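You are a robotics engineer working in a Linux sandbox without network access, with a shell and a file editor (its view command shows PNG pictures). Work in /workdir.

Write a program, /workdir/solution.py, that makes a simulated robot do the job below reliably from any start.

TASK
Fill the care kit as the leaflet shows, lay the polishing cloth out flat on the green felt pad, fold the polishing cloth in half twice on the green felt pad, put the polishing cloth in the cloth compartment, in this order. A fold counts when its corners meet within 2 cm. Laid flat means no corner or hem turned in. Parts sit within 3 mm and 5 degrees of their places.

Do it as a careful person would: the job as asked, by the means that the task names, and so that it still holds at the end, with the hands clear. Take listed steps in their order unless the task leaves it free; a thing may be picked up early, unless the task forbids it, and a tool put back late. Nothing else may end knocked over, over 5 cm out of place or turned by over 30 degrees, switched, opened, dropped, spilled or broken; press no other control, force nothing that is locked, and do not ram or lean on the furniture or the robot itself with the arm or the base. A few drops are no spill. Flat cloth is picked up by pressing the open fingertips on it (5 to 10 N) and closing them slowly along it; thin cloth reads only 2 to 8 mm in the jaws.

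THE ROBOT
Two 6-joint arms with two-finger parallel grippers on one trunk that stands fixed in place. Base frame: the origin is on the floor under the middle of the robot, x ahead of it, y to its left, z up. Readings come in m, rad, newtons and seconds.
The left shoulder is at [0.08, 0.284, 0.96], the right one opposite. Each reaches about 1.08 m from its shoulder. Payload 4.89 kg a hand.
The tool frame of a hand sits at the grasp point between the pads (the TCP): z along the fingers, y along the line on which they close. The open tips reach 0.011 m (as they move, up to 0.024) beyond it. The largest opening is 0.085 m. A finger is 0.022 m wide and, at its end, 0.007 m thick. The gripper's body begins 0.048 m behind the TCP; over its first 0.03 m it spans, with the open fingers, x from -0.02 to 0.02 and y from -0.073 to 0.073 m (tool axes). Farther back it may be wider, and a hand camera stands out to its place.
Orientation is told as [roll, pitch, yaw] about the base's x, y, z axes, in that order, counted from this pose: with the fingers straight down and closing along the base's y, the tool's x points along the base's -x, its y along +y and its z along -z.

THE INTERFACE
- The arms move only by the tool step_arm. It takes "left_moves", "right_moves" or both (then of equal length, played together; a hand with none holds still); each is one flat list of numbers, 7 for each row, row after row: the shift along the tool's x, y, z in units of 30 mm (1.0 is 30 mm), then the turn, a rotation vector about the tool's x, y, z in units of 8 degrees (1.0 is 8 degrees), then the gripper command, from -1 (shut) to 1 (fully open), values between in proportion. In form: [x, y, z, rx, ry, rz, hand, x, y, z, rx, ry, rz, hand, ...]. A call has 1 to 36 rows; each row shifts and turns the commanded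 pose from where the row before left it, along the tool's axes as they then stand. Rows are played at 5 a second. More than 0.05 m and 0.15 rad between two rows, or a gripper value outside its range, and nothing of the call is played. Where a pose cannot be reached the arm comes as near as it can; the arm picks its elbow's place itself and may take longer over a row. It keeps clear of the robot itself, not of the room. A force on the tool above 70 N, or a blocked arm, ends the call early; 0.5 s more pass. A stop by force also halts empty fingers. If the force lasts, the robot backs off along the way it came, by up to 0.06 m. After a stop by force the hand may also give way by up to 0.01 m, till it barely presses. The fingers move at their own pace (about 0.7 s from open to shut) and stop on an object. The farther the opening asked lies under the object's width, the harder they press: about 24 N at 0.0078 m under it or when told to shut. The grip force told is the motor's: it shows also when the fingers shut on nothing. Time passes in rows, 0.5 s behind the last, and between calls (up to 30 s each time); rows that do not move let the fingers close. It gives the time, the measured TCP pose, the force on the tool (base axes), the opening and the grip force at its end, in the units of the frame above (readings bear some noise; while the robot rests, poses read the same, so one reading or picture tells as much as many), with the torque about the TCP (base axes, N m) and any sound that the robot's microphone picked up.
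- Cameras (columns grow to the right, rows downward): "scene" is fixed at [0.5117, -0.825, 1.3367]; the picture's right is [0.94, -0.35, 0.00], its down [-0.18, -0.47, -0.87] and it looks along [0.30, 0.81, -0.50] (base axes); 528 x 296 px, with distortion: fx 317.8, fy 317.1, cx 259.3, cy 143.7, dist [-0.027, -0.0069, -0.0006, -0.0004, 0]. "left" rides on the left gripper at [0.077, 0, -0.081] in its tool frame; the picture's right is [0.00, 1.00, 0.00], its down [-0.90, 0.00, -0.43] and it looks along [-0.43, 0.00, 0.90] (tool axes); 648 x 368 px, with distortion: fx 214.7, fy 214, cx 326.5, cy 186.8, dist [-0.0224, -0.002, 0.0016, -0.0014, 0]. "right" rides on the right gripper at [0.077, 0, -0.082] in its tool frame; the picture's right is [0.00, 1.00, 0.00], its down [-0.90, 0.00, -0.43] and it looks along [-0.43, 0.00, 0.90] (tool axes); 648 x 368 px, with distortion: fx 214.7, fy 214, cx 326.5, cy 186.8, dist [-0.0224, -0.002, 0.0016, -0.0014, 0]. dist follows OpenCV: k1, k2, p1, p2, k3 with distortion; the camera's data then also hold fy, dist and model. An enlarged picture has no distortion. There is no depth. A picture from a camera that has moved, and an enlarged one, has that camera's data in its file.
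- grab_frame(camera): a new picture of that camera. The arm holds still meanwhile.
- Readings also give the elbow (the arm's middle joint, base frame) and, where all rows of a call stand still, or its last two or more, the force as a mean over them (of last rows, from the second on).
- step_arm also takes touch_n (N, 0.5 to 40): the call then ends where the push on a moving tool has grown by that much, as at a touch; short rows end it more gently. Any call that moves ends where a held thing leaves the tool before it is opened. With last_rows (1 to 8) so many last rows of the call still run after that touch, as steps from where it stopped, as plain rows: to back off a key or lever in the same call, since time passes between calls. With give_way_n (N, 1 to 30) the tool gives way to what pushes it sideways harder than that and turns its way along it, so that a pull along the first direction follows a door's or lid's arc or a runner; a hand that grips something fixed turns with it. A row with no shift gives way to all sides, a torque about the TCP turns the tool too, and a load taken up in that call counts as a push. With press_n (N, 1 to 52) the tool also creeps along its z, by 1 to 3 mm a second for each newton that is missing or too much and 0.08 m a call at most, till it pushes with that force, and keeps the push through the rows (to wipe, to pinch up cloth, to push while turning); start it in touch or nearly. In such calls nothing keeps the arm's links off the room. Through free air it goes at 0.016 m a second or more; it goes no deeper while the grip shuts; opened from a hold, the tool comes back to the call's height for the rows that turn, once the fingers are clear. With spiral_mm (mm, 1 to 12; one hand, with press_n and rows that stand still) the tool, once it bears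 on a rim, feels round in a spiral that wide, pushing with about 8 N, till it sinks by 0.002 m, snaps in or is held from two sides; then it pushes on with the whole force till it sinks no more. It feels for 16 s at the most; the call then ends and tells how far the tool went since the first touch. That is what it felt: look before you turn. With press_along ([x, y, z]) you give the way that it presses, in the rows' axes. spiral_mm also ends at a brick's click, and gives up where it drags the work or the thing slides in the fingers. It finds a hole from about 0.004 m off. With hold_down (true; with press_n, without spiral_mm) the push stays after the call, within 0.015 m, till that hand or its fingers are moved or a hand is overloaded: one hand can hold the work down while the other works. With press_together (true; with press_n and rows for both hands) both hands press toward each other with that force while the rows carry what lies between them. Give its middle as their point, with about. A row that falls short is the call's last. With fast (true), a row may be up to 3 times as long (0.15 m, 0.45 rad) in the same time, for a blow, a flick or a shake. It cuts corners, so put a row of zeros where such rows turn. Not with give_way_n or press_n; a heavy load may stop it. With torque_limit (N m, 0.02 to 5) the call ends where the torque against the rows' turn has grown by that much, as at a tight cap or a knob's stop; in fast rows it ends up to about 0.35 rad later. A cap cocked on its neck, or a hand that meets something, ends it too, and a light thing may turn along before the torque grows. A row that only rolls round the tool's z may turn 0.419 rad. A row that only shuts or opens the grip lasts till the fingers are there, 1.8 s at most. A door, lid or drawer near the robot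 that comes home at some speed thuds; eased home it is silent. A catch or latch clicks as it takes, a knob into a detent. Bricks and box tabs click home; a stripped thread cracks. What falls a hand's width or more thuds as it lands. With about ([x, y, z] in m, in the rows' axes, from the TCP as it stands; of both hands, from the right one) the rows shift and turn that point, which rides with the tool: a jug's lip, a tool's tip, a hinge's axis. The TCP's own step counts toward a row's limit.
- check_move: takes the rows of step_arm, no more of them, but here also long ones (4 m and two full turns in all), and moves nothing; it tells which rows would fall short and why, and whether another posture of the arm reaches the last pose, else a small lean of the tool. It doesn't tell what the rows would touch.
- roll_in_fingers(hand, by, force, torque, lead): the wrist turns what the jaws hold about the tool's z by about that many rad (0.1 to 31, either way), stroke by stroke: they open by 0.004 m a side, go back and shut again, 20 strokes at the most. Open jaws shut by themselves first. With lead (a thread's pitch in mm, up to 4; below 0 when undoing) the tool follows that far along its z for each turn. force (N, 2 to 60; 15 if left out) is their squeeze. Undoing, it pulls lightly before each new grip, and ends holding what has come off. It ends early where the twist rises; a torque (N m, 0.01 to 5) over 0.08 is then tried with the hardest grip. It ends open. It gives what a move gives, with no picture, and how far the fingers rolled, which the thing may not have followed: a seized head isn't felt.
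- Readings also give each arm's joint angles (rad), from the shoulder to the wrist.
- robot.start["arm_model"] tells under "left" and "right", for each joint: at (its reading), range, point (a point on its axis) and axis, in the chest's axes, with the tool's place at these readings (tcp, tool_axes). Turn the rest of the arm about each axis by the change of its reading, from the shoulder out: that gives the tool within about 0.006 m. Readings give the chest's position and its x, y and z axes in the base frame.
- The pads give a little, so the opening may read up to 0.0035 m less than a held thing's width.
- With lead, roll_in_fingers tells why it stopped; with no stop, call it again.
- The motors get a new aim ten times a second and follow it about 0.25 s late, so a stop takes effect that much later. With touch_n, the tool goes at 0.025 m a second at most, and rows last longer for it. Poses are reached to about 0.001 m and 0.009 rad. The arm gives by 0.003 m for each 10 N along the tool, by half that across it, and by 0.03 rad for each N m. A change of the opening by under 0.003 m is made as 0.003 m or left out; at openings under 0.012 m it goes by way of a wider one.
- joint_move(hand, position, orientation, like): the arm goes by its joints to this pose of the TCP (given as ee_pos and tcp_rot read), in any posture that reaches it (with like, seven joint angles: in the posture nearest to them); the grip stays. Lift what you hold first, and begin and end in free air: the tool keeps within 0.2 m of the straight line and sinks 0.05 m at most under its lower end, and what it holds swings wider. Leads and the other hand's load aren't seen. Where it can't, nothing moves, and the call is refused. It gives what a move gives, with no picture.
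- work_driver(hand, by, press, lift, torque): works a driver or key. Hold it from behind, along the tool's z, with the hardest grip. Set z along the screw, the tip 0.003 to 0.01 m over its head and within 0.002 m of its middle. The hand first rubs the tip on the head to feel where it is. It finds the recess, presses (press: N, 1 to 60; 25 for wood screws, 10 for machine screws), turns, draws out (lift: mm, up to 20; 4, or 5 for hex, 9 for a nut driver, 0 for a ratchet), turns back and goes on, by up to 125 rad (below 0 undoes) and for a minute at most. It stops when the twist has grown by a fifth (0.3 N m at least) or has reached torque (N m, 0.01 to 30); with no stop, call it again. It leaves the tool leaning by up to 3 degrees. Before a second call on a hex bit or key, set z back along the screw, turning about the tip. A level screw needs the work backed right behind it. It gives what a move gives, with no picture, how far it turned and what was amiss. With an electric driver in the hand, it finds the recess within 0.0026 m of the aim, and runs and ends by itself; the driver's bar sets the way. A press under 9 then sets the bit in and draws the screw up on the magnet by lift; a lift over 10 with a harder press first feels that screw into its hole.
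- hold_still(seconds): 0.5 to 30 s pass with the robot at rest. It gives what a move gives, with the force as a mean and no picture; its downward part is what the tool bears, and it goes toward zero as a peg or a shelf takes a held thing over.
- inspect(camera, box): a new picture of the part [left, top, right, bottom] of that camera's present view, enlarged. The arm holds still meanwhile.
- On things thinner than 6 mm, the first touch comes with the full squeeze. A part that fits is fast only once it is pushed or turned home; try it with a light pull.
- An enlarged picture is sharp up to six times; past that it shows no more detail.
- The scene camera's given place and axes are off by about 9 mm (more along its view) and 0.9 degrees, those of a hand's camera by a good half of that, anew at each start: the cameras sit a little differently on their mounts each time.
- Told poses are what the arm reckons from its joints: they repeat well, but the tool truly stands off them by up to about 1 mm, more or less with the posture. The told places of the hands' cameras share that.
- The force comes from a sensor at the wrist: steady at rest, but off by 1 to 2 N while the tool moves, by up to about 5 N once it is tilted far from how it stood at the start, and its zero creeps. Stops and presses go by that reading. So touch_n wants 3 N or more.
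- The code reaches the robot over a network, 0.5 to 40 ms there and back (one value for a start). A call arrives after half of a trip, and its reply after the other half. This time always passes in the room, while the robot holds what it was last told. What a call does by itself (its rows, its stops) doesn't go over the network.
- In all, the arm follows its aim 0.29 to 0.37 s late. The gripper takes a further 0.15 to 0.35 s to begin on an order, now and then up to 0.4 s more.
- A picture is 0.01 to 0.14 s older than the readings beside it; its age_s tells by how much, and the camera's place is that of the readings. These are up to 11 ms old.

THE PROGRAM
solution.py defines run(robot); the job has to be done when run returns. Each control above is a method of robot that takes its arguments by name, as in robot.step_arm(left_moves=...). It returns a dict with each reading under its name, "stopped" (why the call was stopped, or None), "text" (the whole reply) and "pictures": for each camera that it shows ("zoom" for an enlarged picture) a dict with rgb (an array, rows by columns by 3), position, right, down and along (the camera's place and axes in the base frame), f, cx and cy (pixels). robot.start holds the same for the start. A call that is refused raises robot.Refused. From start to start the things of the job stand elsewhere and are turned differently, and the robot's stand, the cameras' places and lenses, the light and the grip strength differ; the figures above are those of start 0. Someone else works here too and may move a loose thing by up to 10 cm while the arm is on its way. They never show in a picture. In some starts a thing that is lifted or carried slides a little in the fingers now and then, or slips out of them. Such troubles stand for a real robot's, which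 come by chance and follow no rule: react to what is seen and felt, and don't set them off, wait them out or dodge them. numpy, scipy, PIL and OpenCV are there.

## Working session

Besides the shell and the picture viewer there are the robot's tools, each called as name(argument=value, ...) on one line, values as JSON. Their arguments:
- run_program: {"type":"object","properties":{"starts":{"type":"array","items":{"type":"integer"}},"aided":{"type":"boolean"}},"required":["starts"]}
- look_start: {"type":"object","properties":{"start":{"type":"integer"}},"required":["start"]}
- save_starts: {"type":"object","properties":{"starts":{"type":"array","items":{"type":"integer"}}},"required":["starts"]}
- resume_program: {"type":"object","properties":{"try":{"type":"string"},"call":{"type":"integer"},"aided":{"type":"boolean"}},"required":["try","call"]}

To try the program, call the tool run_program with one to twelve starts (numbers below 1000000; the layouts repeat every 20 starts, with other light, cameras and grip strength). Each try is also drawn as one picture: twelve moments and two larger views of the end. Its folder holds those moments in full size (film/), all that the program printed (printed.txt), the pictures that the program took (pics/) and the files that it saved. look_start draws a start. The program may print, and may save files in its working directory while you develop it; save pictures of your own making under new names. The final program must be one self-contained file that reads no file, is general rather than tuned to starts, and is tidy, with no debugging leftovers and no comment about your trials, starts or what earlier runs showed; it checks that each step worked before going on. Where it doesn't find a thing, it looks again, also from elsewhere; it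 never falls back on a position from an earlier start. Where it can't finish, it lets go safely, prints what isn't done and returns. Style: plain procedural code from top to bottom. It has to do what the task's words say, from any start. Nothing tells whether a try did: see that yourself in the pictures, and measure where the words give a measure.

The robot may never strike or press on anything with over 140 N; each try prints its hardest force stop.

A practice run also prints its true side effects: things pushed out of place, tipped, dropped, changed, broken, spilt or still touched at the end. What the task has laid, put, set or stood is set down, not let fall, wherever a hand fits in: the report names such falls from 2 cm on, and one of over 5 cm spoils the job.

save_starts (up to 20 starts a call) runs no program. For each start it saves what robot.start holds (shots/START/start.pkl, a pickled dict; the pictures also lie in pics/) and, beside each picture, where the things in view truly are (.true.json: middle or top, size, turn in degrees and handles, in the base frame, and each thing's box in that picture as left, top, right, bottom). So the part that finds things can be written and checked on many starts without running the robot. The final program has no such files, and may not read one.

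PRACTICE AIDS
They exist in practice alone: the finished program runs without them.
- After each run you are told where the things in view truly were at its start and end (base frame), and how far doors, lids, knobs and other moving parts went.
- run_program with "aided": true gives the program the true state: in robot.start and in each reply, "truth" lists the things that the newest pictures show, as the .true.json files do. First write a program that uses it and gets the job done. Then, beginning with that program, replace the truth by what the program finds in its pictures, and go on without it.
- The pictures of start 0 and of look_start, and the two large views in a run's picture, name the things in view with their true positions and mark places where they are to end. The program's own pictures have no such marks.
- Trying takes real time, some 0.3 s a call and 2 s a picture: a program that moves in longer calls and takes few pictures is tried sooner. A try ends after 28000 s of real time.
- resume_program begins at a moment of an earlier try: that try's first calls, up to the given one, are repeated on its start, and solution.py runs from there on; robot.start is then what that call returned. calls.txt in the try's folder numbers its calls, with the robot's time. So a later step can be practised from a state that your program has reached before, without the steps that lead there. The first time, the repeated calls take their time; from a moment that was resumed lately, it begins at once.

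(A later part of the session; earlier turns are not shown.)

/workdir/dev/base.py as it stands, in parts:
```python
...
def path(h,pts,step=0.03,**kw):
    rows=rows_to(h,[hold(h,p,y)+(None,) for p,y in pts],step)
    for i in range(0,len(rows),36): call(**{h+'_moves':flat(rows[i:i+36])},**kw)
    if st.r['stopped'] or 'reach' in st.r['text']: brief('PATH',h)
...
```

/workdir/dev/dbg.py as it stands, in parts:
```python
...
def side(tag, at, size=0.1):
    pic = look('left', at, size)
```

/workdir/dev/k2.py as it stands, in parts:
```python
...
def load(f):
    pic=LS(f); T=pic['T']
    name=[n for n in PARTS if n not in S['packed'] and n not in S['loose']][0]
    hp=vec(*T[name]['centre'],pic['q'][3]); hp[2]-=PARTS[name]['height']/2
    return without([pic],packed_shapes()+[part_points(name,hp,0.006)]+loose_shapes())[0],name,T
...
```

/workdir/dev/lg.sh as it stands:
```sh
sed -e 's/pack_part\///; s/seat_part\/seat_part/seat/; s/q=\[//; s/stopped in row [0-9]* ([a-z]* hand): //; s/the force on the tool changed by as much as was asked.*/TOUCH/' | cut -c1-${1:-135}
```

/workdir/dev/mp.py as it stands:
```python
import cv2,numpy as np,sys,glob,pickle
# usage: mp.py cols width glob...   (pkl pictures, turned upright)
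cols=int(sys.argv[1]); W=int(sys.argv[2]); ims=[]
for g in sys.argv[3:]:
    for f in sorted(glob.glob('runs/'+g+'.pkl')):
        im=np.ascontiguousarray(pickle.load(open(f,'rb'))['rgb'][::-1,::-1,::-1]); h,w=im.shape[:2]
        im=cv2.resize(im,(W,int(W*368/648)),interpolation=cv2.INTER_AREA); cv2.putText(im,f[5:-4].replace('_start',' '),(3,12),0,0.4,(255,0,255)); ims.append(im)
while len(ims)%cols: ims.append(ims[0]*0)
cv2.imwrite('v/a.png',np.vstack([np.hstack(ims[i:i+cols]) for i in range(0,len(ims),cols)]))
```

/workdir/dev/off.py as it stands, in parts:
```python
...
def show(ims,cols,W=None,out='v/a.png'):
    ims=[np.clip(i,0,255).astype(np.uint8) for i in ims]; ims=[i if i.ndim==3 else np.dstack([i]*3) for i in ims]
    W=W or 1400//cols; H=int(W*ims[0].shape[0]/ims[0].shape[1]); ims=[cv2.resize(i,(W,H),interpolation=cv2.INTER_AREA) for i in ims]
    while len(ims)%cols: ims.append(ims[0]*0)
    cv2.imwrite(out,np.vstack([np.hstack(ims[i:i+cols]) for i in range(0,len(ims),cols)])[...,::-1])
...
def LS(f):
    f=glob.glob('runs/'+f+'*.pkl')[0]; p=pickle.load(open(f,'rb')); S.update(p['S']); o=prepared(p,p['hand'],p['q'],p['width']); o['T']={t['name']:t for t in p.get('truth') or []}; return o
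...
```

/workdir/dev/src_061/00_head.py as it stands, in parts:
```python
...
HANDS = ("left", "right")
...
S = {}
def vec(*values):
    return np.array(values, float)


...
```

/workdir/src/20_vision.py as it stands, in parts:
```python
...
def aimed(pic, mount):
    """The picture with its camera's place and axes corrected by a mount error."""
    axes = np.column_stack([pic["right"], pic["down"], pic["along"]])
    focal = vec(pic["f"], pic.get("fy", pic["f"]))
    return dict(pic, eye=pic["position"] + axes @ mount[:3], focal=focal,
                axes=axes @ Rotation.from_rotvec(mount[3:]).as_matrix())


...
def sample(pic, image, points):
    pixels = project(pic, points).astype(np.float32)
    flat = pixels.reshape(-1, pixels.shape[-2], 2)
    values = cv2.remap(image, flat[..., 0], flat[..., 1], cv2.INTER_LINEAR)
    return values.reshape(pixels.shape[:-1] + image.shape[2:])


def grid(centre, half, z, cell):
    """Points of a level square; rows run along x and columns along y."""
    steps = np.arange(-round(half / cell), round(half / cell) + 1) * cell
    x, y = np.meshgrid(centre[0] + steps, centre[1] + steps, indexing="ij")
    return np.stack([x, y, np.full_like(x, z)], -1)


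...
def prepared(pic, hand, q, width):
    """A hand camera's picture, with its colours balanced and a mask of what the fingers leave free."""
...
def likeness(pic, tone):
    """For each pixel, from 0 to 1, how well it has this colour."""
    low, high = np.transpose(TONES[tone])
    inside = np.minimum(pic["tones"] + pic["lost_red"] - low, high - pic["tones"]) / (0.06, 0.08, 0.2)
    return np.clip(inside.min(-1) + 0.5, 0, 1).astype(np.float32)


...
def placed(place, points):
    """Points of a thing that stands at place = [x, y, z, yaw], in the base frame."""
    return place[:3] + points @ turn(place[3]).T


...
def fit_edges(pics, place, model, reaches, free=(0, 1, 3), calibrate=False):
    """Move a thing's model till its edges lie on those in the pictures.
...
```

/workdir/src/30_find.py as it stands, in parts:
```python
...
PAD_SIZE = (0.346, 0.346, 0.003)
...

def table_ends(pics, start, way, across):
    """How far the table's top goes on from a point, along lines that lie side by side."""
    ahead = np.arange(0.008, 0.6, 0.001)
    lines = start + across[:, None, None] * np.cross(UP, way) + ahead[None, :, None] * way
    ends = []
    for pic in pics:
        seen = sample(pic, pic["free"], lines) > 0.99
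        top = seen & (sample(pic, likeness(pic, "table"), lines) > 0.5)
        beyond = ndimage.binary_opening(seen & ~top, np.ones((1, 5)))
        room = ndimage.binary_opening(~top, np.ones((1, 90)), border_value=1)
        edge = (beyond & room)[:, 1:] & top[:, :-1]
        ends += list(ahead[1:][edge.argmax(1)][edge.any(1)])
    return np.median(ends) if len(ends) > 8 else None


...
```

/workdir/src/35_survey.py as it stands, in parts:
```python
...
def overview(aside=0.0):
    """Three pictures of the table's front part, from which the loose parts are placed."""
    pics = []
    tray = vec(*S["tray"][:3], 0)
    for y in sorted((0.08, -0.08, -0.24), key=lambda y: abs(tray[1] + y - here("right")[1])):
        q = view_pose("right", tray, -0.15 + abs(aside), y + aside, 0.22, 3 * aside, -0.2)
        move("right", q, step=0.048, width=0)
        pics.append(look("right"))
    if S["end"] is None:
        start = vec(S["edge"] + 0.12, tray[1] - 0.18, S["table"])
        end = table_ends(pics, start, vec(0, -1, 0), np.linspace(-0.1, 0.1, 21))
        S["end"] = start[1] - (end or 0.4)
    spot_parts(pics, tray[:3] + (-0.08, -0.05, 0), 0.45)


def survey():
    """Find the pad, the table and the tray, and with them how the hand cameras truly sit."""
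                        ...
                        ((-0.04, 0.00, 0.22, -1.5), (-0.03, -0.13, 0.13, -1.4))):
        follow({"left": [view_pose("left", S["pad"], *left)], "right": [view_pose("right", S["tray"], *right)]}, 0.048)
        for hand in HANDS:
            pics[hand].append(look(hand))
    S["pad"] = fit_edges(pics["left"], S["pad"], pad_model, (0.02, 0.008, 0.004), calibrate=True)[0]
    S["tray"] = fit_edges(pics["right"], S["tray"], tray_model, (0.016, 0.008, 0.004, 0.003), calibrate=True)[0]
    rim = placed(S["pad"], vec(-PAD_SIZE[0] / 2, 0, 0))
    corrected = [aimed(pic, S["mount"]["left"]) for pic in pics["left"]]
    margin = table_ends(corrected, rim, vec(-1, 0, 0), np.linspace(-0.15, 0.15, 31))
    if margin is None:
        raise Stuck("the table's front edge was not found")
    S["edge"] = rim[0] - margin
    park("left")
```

View /workdir/v/a.png

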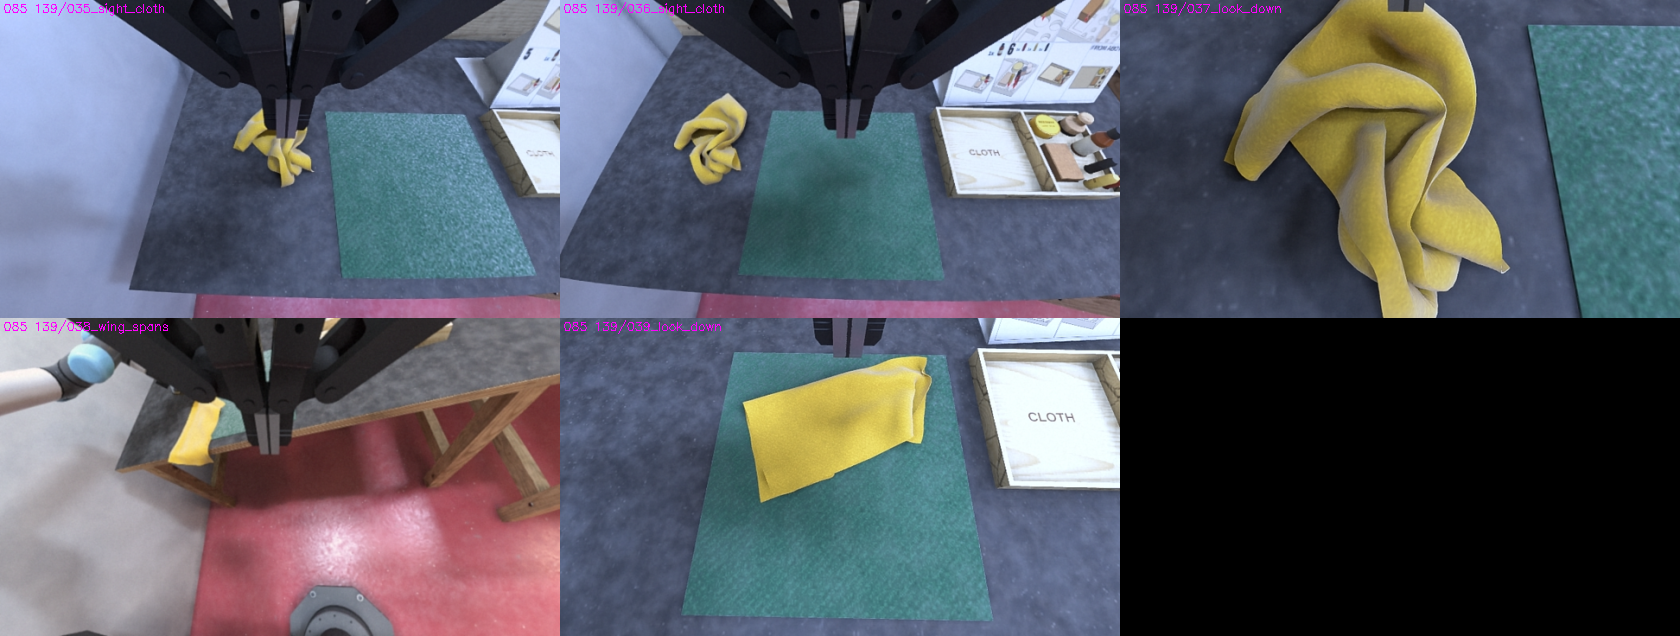

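```bash
cd /workdir && grep -h "survey {" runs/085_start*/log.txt | cut -c1-130; python3 dev/mp.py 2 800 '085_start139/00[2468]*'; cat dev/off.py
```

```text
   survey {'pad': [0.8449, 0.2163, 0.7397, 0.0075], 'tray': [0.9118, -0.1693, 0.7397, -0.0001], 'edge': 0.6439, 'table': 0.7397} {
   survey {'pad': [0.8453, 0.2156, 0.7395, 0.0016], 'tray': [0.9125, -0.1707, 0.7395, -0.0068], 'edge': 0.6443, 'table': 0.7395} {
   survey {'pad': [0.8441, 0.1649, 0.7396, 0.0043], 'tray': [0.9118, -0.22, 0.7396, -0.0033], 'edge': 0.6431, 'table': 0.7396} {'l
   survey {'pad': [0.7954, 0.165, 0.7394, 0.0098], 'tray': [0.8624, -0.2211, 0.7394, 0.0002], 'edge': 0.5944, 'table': 0.7394} {'l
   survey {'pad': [0.7946, 0.1659, 0.7394, 0.0073], 'tray': [0.8626, -0.2205, 0.7394, -0.0015], 'edge': 0.5926, 'table': 0.7394} {
   survey {'pad': [0.8452, 0.1656, 0.7394, 0.0038], 'tray': [0.9131, -0.2217, 0.7394, -0.0067], 'edge': 0.6442, 'table': 0.7394} {
   survey {'pad': [0.7942, 0.116, 0.7393, 0.0072], 'tray': [0.8615, -0.2698, 0.7393, 0.005], 'edge': 0.5923, 'table': 0.7393} {'le
   survey {'pad': [0.7944, 0.115, 0.7393, 0.0082], 'tray': [0.8616, -0.2691, 0.7393, 0.0021], 'edge': 0.5934, 'table': 0.7393} {'l
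   survey {'pad': [0.7949, 0.1154, 0.739, 0.0017], 'tray': [0.8637, -0.2702, 0.739, -0.0101], 'edge': 0.5939, 'table': 0.739} {'le
   survey {'pad': [0.7948, 0.1157, 0.7395, 0.0075], 'tray': [0.8614, -0.2702, 0.7395, -0.0013], 'edge': 0.5938, 'table': 0.7395} {
   survey {'pad': [0.7938, 0.116, 0.7391, 0.0075], 'tray': [0.8625, -0.2705, 0.7391, -0.0019], 'edge': 0.5928, 'table': 0.7391} {'
   survey {'pad': [0.8439, 0.1652, 0.7391, 0.0072], 'tray': [0.9128, -0.2222, 0.7391, -0.005], 'edge': 0.3839, 'table': 0.7391} {'
import sys,glob,pickle,os
for f in sorted(glob.glob('/workdir/src/*.py')): exec(compile(open(f).read(),f,'exec'))
np.set_printoptions(precision=4,suppress=True,linewidth=200)
S["grey"]={}; S["mount"]={h:np.zeros(6) for h in HANDS}
def L(d,n):
    p=pickle.load(open(f'{d}/{n}.pkl','rb')); return prepared(p,p['hand'],p['q'],p['width'])
def TR(d):
    s=int(d.split('start')[1])%20; import json; T={}
    for f in glob.glob(f'/workdir/shots/{s}/pics/*.true.json'): T.update({t['name']:t for t in json.load(open(f))['things']})
    for f in glob.glob(d+'/p_*.pkl'): T.update({t['name']:t for t in pickle.load(open(f,'rb'))['truth'] or []})
    return T
def show(ims,cols,W=None,out='v/a.png'):
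    ims=[np.clip(i,0,255).astype(np.uint8) for i in ims]; ims=[i if i.ndim==3 else np.dstack([i]*3) for i in ims]
    W=W or 1400//cols; H=int(W*ims[0].shape[0]/ims[0].shape[1]); ims=[cv2.resize(i,(W,H),interpolation=cv2.INTER_AREA) for i in ims]
    while len(ims)%cols: ims.append(ims[0]*0)
    cv2.imwrite(out,np.vstack([np.hstack(ims[i:i+cols]) for i in range(0,len(ims),cols)])[...,::-1])
def tv(pic,c,half,z,cell=0.001,image=None):
    return np.ascontiguousarray(sample(pic,pic['rgb'] if image is None else image,grid(c,half,z,cell))[::-1,::-1])
DS=sorted(glob.glob('runs/03[23]_start*'))
def LS(f):
    f=glob.glob('runs/'+f+'*.pkl')[0]; p=pickle.load(open(f,'rb')); S.update(p['S']); o=prepared(p,p['hand'],p['q'],p['width']); o['T']={t['name']:t for t in p.get('truth') or []}; return o
def LG(f,G=None):
    f=f if f.endswith('.pkl') else glob.glob('runs/'+f+'*.pkl')[0]; p=pickle.load(open(f,'rb')); S.update(p['S']); h=p['hand']
    if G and h in S['grey']:
        k=G/S['grey'][h].mean(); S['grey']=dict(S['grey']); S['grey'][h]=S['grey'][h]*k; p['rgb']=np.clip(p['rgb']*k,0,255).astype(np.uint8)
    o=prepared(p,h,p['q'],p['width']); o['T']={t['name']:t for t in p.get('truth') or []}; return o
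```

View /workdir/v/a.png

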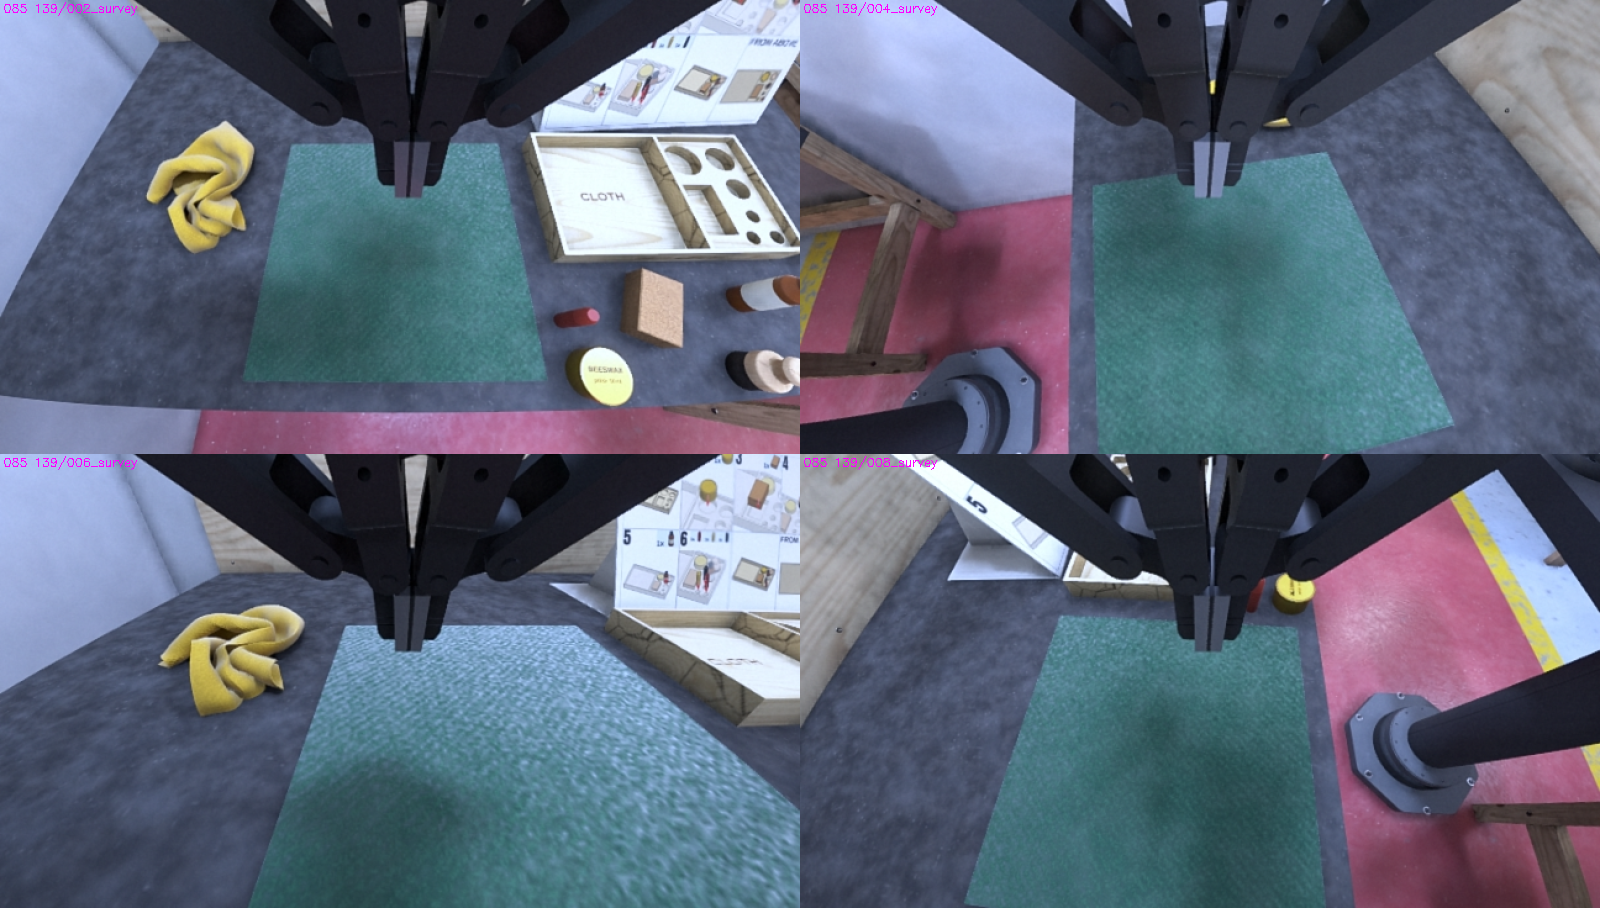

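```bash
cd /workdir && python3 - <<'E'
import re
p='src/30_find.py'; s=open(p).read()
s=s.replace('''def table_ends(pics, start, way, across):
    """How far the table's top goes on from a point, along lines that lie side by side."""''','''def table_ends(pics, start, way, across, gap):
    """How far the table's top goes on from a point, along lines that lie side by side.

    What hides the top for less than the gap (mm) is taken for a thing that stands on it.
    """''').replace("np.ones((1, 90)), border_value=1","np.ones((1, gap)), border_value=1")
open(p,'w').write(s)
p='src/35_survey.py'; s=open(p).read()
s=s.replace("np.linspace(-0.1, 0.1, 21))","np.linspace(-0.1, 0.1, 21), 90)").replace("np.linspace(-0.15, 0.15, 31))","np.linspace(-0.15, 0.15, 31), 10)")
open(p,'w').write(s)
E
cat > dev/sv.py <<'E'
exec(open('dev/off.py').read())
for d in sorted(glob.glob(sys.argv[1])):
    fs=[f for f in sorted(glob.glob(d+'/00*.pkl')) if 'survey' in f or 'sight_tray' in f]
    if not os.path.exists(d+'/survey.state'): continue
    st=pickle.load(open(d+'/survey.state','rb'))
    raw=[pickle.load(open(f,'rb')) for f in fs]
    S.update(raw[-1]['S']); S['mount']={h:np.zeros(6) for h in HANDS}
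    pics={h:[prepared(p,h,p['q'],p['width']) for p,f in zip(raw,fs) if p['hand']==h and 'survey' in f] for h in HANDS}
    S["pad"],m1 = fit_edges(pics["left"], S["pad"], pad_model, (0.02, 0.008, 0.004), calibrate=True)
    S["tray"],m2 = fit_edges(pics["right"], S["tray"], tray_model, (0.016, 0.008, 0.004, 0.003), calibrate=True)
    rim = placed(S["pad"], vec(-PAD_SIZE[0] / 2, 0, 0))
    cor=[aimed(pic, S["mount"]["left"]) for pic in pics["left"]]
    m=table_ends(cor, rim, vec(-1, 0, 0), np.linspace(-0.15, 0.15, 31), 10)
    T={t['name']:t for p in raw for t in p['truth'] or []}
    pt=vec(*T['green felt pad']['top'][:2]); tt=vec(*T['care kit tray']['centre'][:2])
    print(d[5:], 'pad',np.round((S['pad'][:2]-pt)*1000,1), round(S['pad'][3],4), round(m1,2),'tray',np.round((S['tray'][:2]-tt)*1000,1), round(S['tray'][3],4), round(m2,2),'was',np.round((st['tray'][:2]-tt)*1000,1), 'edge', round((rim[0]-m-pt[0]+0.2)*1000,1), 'was', round((st['edge']-pt[0]+0.2)*1000,1))
E
python3 dev/sv.py 'runs/085_*'; python3 dev/sv.py 'runs/078_*'
```

```text
085_start120 pad [-0.1  1.3] 0.0075 0.91 tray [-0.2  0.8] 0.0002 0.98 was [-0.2  0.7] edge -1.1 was -1.1
085_start121 pad [0.3 0.6] 0.0016 0.91 tray [ 0.5 -0.6] -0.0068 0.99 was [ 0.5 -0.7] edge -0.7 was -0.7
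085_start122 pad [-0.9 -0.1] 0.0043 0.9 tray [-0.2  0. ] -0.0033 0.99 was [-0.2 -0. ] edge -1.9 was -1.9
085_start123 pad [ 0.4 -0. ] 0.0098 0.89 tray [ 0.4 -1. ] -0.0003 0.98 was [ 0.4 -1.1] edge -0.6 was -0.6
085_start127 pad [-0.4  0.9] 0.0073 0.93 tray [ 0.6 -0.5] -0.0016 0.98 was [ 0.6 -0.5] edge -2.4 was -2.4
085_start128 pad [0.2 0.6] 0.0038 0.93 tray [ 1.  -1.7] -0.0061 0.97 was [ 1.1 -1.7] edge -0.8 was -0.8
085_start130 pad [-0.8  1. ] 0.0072 0.96 tray [-0.5  0.2] 0.0046 0.96 was [-0.5  0.2] edge -2.7 was -2.7
085_start133 pad [-0.6  0. ] 0.0082 0.9 tray [-0.5  0.9] 0.0022 0.98 was [-0.4  0.9] edge -1.6 was -1.6
085_start134 pad [-0.1  0.4] 0.0017 0.91 tray [ 1.7 -0.2] -0.0103 0.98 was [ 1.7 -0.2] edge -1.1 was -1.1
085_start135 pad [-0.2  0.7] 0.0075 0.92 tray [-0.7 -0.2] -0.0012 0.97 was [-0.6 -0.2] edge -1.2 was -1.2
085_start136 pad [-1.2  1. ] 0.0075 0.91 tray [ 0.5 -0.5] -0.0016 0.99 was [ 0.5 -0.5] edge -2.2 was -2.2
085_start139 pad [-1.1  0.2] 0.0072 0.96 tray [ 0.8 -2.1] -0.0048 0.99 was [ 0.8 -2.2] edge -251.1 was -261.1
078_start101 pad [-0.5  0.4] 0.0019 0.92 tray [ 1.3 -1.1] -0.0056 0.99 was [ 1.3 -1.1] edge -1.5 was -1.5
078_start102 pad [-0.9 -0. ] 0.0061 0.96 tray [ 1.1 -2.1] -0.0062 0.99 was [ 1.1 -2.1] edge -1.9 was -1.9
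078_start104 pad [0.5 0.8] 0.0069 0.91 tray [ 0.1 -0.6] -0.0035 0.98 was [ 0.1 -0.7] edge -1.5 was -1.5
078_start105 pad [-0.3  0.1] 0.0074 0.9 tray [-0.1 -0.3] 0.0022 0.98 was [-0.1 -0.3] edge -2.2 was -2.2
078_start106 pad [-0.3  1.4] 0.0076 0.94 tray [ 0.2 -0.8] 0.0013 0.99 was [ 0.1 -0.8] edge -2.3 was -2.3
078_start109 pad [ 0.1 -1. ] 0.0033 0.88 tray [-0.1 -1.2] -0.0014 0.98 was [-0.1 -1.2] edge -0.9 was -0.9
078_start111 pad [0.1 0.2] 0.0069 0.93 tray [ 0.  -0.7] -0.0043 0.99 was [ 0.1 -0.7] edge -1.9 was -0.9
078_start112 pad [-1.2 -0.7] 0.0062 0.93 tray [0.5 0.2] -0.0039 0.99 was [0.5 0.1] edge -2.2 was -2.2
```

```bash
cd /workdir && sed -n '/STATE packet/,$p' runs/085_start120/log.txt | dev/lg.sh 190 | head -60; for d in runs/085_start*; do echo $d; grep -h "= \(strip\|packet\|slid\|crease\|end\)" $d/printed.txt | cut -c1-120; done
```

```text
STATE packet 176
   = packet True [0.149, 0.151] 0.937 [[-1, 1, 0], [-2, 1, -1], [2, -4, 2], 'max', 7]
#177 t=325.0 stow_cloth/park l 0.6429, 0.5767, 0.9889, -0.002, 0.004, -0.005] F=[-0.4, -0.3, -0.4] w=0.0  
#178 t=327.6 view_tray/look_down r 0.9232, -0.0971, 0.9304, -0.0016, 0.1682, 0.0631] F=[0.1, 0.7, -0.7] w=0.0  
#179 PIC 036_look_down right
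   tray True [0.9122, -0.1673, 0.7397, -0.0033] [('care kit tray', [0.912, -0.169, 0.757], -90.0)]
#180 t=330.4 slide_to_edge/draw_to_edge r 0.7756, 0.1214, 0.7718, 0.023, -0.0, 0.002] F=[0.1, 0.3, -0.5] w=0.04  
#181 t=333.4 slide_to_edge/draw_to_edge r 0.7875, 0.1215, 0.7471, 0.023, -0.002, 0.002] F=[-1.3, 1.8, 3.1] w=0.04  
#182 t=334.5 slide_to_edge/draw_to_edge r 0.7871, 0.1219, 0.7463, 0.023, -0.0, 0.002] F=[-1.3, 1.6, 3.7] w=0.04  
#183 t=339.8 slide_to_edge/draw_to_edge r 0.6506, 0.1211, 0.7425, 0.004, 0.0, 0.0] F=[1.2, 0.4, 2.1] w=0.04  
#184 t=341.2 slide_to_edge/draw_to_edge r 0.6375, 0.1212, 0.7414, -0.003, 0.005, -0.003] F=[1.5, 0.7, 4.7] w=0.04  
#185 t=342.5 slide_to_edge/draw_to_edge r 0.6355, 0.1215, 0.7779, 0.005, -0.007, 0.004] F=[0.5, 0.5, -1.4] w=0.04  
#186 t=343.5 slide_to_edge/overhang_at r 0.7084, 0.1211, 0.8097, -0.004, -0.002, -0.002] F=[-0.1, 0.3, -0.8] w=0.04  
#187 PIC 037_overhang_at right
   cloth ([[0.797, 0.154, 0.744], [0.797, 0.153, 0.744], [0.793, 0.144, 0.748], [0.795, 0.14, 0.748]], 0.763, 0.26) [1, 4, 11, 11, 14, 15]
   = slid 0.012 [[0, 1, 0], [2, -4, 0], [-3, -12, 4], 'max', 15]
#189 t=348.9 stow_cloth/grasp_crease r 0.6487, 0.1209, 0.7402, -1.5718, 1.206, 0.004] F=[-0.2, -0.4, -0.3] w=0.048  
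#190 t=351.2 stow_cloth/grasp_crease r 0.6391, 0.1213, 0.743, -1.5643, 1.197, 0.0027] F=[1.5, -0.5, 2.2] w=0.0029  
   = crease True 0.0029
#191 t=356.6 stow_cloth/lay_in_compartment r 0.7758, -0.0982, 0.9249, -1.5755, 0.499, -0.0044] F=[0.1, 0.6, -0.4] w=0.0029  
#192 t=359.6 stow_cloth/lay_in_compartment r 0.8324, -0.097, 0.8872, -1.579, 0.407, 0.0018] F=[0.3, 0.5, 0.2] w=0.0029  
#193 t=363.2 stow_cloth/lay_in_compartment r 0.9704, -0.0969, 0.7625, -1.5764, 0.2311, 0.0108] F=[0.9, 0.5, -0.3] w=0.0029  
#194 t=366.2 stow_cloth/lay_in_compartment r 0.9763, -0.0976, 0.8624, -1.5736, 0.234, 0.0135] F=[0.5, 0.2, -1.3] w=0.0216  
#195 t=369.3 view_tray/look_down r 0.9254, -0.0964, 0.9303, -0.0006, 0.1692, 0.0633] F=[0.9, 0.9, -0.8] w=0.0  
#196 PIC 038_look_down right
   tray True [0.9121, -0.1675, 0.7397, -0.0035] [('care kit tray', [0.912, -0.169, 0.757], -90.0)]
   cloth ([[0.826, -0.052, 0.747], [0.833, -0.047, 0.75], [0.852, -0.036, 0.747], [0.828, -0.064, 0.747]], 0.78, 0.26) [9, 12, 18, 22, 31, 37]
   = end True [[-7, -5, -3], [-24, -28, 0], [10, 0, -2], 'max', 37]
#197 t=370.5 leave/park l 0.6434, 0.5759, 0.9899, 0.007, 0.0, -0.002] F=[-0.5, -0.1, -0.2] w=0.0  
#198 t=372.9 leave/park r 0.6437, -0.2838, 0.9901, -0.002, 0.002, -0.002] F=[0.8, 0.5, -0.6] w=0.0  
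runs/085_start120
= strip True [0.27, 0.152] 0.967 [[-1, 2, 1], [-5, 0, 6], [-289, -9, -20], 'max', 8]
= packet True [0.149, 0.151] 0.937 [[-1, 1, 0], [-2, 1, -1], [2, -4, 2], 'max', 7]
= slid 0.012 [[0, 1, 0], [2, -4, 0], [-3, -12, 4], 'max', 15]
= crease True 0.0029
= end True [[-7, -5, -3], [-24, -28, 0], [10, 0, -2], 'max', 37]
runs/085_start121
= strip True [0.267, 0.151] 0.972 [[0, 4, 5], [-4, -1, 4], [-290, -2, -18], 'max', 6]
= packet True [0.141, 0.154] 0.942 [[2, 2, 1], [2, -1, 0], [-1, -2, 2], 'max', 5]
= slid 0.013 [[0, 3, 0], [4, -5, 0], [-6, 0, 3], 'max', 9]
= crease True 0.0033
= end True [[-2, 2, -4], [1, 1, 0], [14, -4, -2], 'max', 16]
runs/085_start122
= strip True [0.267, 0.151] 0.971 [[-5, 4, 9], [-6, 1, 5], [-282, -12, -33], 'max', 11]
= packet True [0.149, 0.149] 0.971 [[-2, 4, 2], [8, -2, -4], [-3, -2, 5], 'max', 11]
= slid 0.013 [[-3, 4, 2], [7, -3, -6], [-2, 0, 5], 'max', 12]
= crease True 0.0028
= end True [[-1, 3, -1], [-11, -5, 5], [7, 5, -4], 'max', 17]
runs/085_start123
= strip True [0.269, 0.151] 0.98 [[1, 3, 1], [-4, 0, 7], [-292, -2, -15], 'max', 8]
= packet True [0.148, 0.15] 0.967 [[0, 3, 1], [2, -2, -2], [-1, 0, 2], 'max', 5]
= slid 0.012 [[0, 3, 1], [5, -4, -2], [-2, 0, 2], 'max', 7]
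= crease True 0.0029
= end True [[-4, 4, -3], [-9, -3, 0], [6, 0, -2], 'max', 12]
runs/085_start127
= strip True [0.268, 0.152] 0.966 [[-1, 5, 0], [-6, -3, 6], [-290, -2, -19], 'max', 9]
= packet True [0.148, 0.151] 0.961 [[0, 5, 0], [7, -5, -5], [-8, 1, 4], 'max', 14]
= slid 0.012 [[0, 5, 0], [4, -4, -4], [-3, 2, 3], 'max', 9]
= crease True 0.0036
= end True [[-2, 5, -7], [-11, -8, 0], [8, 4, -4], 'max', 19]
runs/085_start128
runs/085_start130
= strip True [0.27, 0.15] 0.969 [[1, 6, 0], [-3, 4, 5], [-289, -8, -20], 'max', 7]
= packet True [0.146, 0.151] 0.965 [[0, 5, 1], [3, 1, -1], [-4, 1, 4], 'max', 8]
= slid 0.011 [[0, 6, 1], [7, -3, -1], [-4, 4, 3], 'max', 12]
= crease True 0.0032
= end True [[-2, 5, -4], [-9, -5, 0], [8, 3, -2], 'max', 14]
runs/085_start133
= strip True [0.268, 0.152] 0.974 [[-1, 4, 0], [-4, -1, 5], [-292, -2, -16], 'max', 6]
= packet True [0.147, 0.152] 0.941 [[-1, 4, 0], [2, 0, -1], [-4, 0, 4], 'max', 7]
= slid 0.012 [[0, 4, 0], [6, -5, 0], [-4, 0, 3], 'max', 9]
= crease True 0.0036
= end True [[-5, 0, -2], [-11, -8, 0], [5, -3, -2], 'max', 14]
runs/085_start134
runs/085_start135
runs/085_start136
= strip True [0.266, 0.152] 0.972 [[-3, 6, 6], [-4, -3, 3], [-286, -2, -26], 'max', 9]
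= strip True [0.268, 0.152] 0.967 [[-4, 6, 7], [-5, -3, 1], [-286, -4, -25], 'max', 10]
= strip True [0.267, 0.151] 0.97 [[-4, 6, 7], [-6, -1, 2], [-284, -4, -26], 'max', 10]
= packet True [0.148, 0.15] 0.978 [[0, 3, 3], [5, -2, -1], [-6, 4, 3], 'max', 12]
= slid 0.014 [[1, 3, 3], [6, -4, 0], [-6, 6, 2], 'max', 13]
= crease False 0.0485
= slid 0.023 [[0, 3, 6], [38, -24, 3], [-26, 6, 0], 'max', 49]
= crease True 0.0019
= end False [[6, -3, -18], [-152, -172, 14], [65, -68, -4], 'max', 139]
runs/085_start139
```

```bash
cd /workdir && python3 - <<'E'
exec(open('dev/off.py').read())
ims=[]
for n in ('002','004','008'):
    p=LS('085_start139/'+n); ims+= [p['rgb'][::-1,::-1], likeness(p,'table')[::-1,::-1]*255]
    for nm,pt in (('strip',vec(0.658,0.16,0.74)),('far',vec(1.06,0.16,0.74)),('floor',vec(0.62,0.16,0.74)),('left',vec(0.75,0.45,0.74))):
        print(n,nm,sample(p,p['tones'],grid(pt,0.006,0.74,0.002)).mean((0,1)), sample(p,p['rgb'],grid(pt,0.006,0.74,0.002)).mean((0,1)))
print(S['grey'])
show(ims,2,500)
E
```

```text
002 strip [-0.2365 -0.2132  0.0092] [66.551  79.7347 99.5918]
002 far [-0.0454 -0.2833 -0.96  ] [26.8163 26.1429 35.8163]
002 floor [ 0.2702 -0.3256  0.5308] [171.8163 121.9388 170.8367]
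002 left [-0.1731 -0.2487 -0.0995] [60.9184 68.4286 89.1224]
004 strip [-0.1854 -0.2604  0.1675] [ 78.6735  89.3265 117.3673]
004 far [-0.1735 -0.2467  0.2288] [ 86.4082  96.9592 125.449 ]
004 floor [ 0.4783 -0.314   0.4435] [166.4694  95.2041 132.    ]
004 left [-0.1307 -0.2158 -0.2166] [59.7755 64.4082 81.2857]
008 strip [-0.3242 -0.1887  0.0996] [ 68.3673  90.5306 109.5306]
008 far [-0.1691 -0.2429  0.2385] [ 88.102   98.2653 126.7347]
008 floor [ 0.447  -0.3394  0.1959] [130.1633  75.5918 108.0408]
008 left [0. 0. 0.] [0. 0. 0.]
{'left': array([109.3506, 102.5705, 102.7668], dtype=float32), 'right': array([101.0626, 100.4183, 104.7616], dtype=float32)}
```

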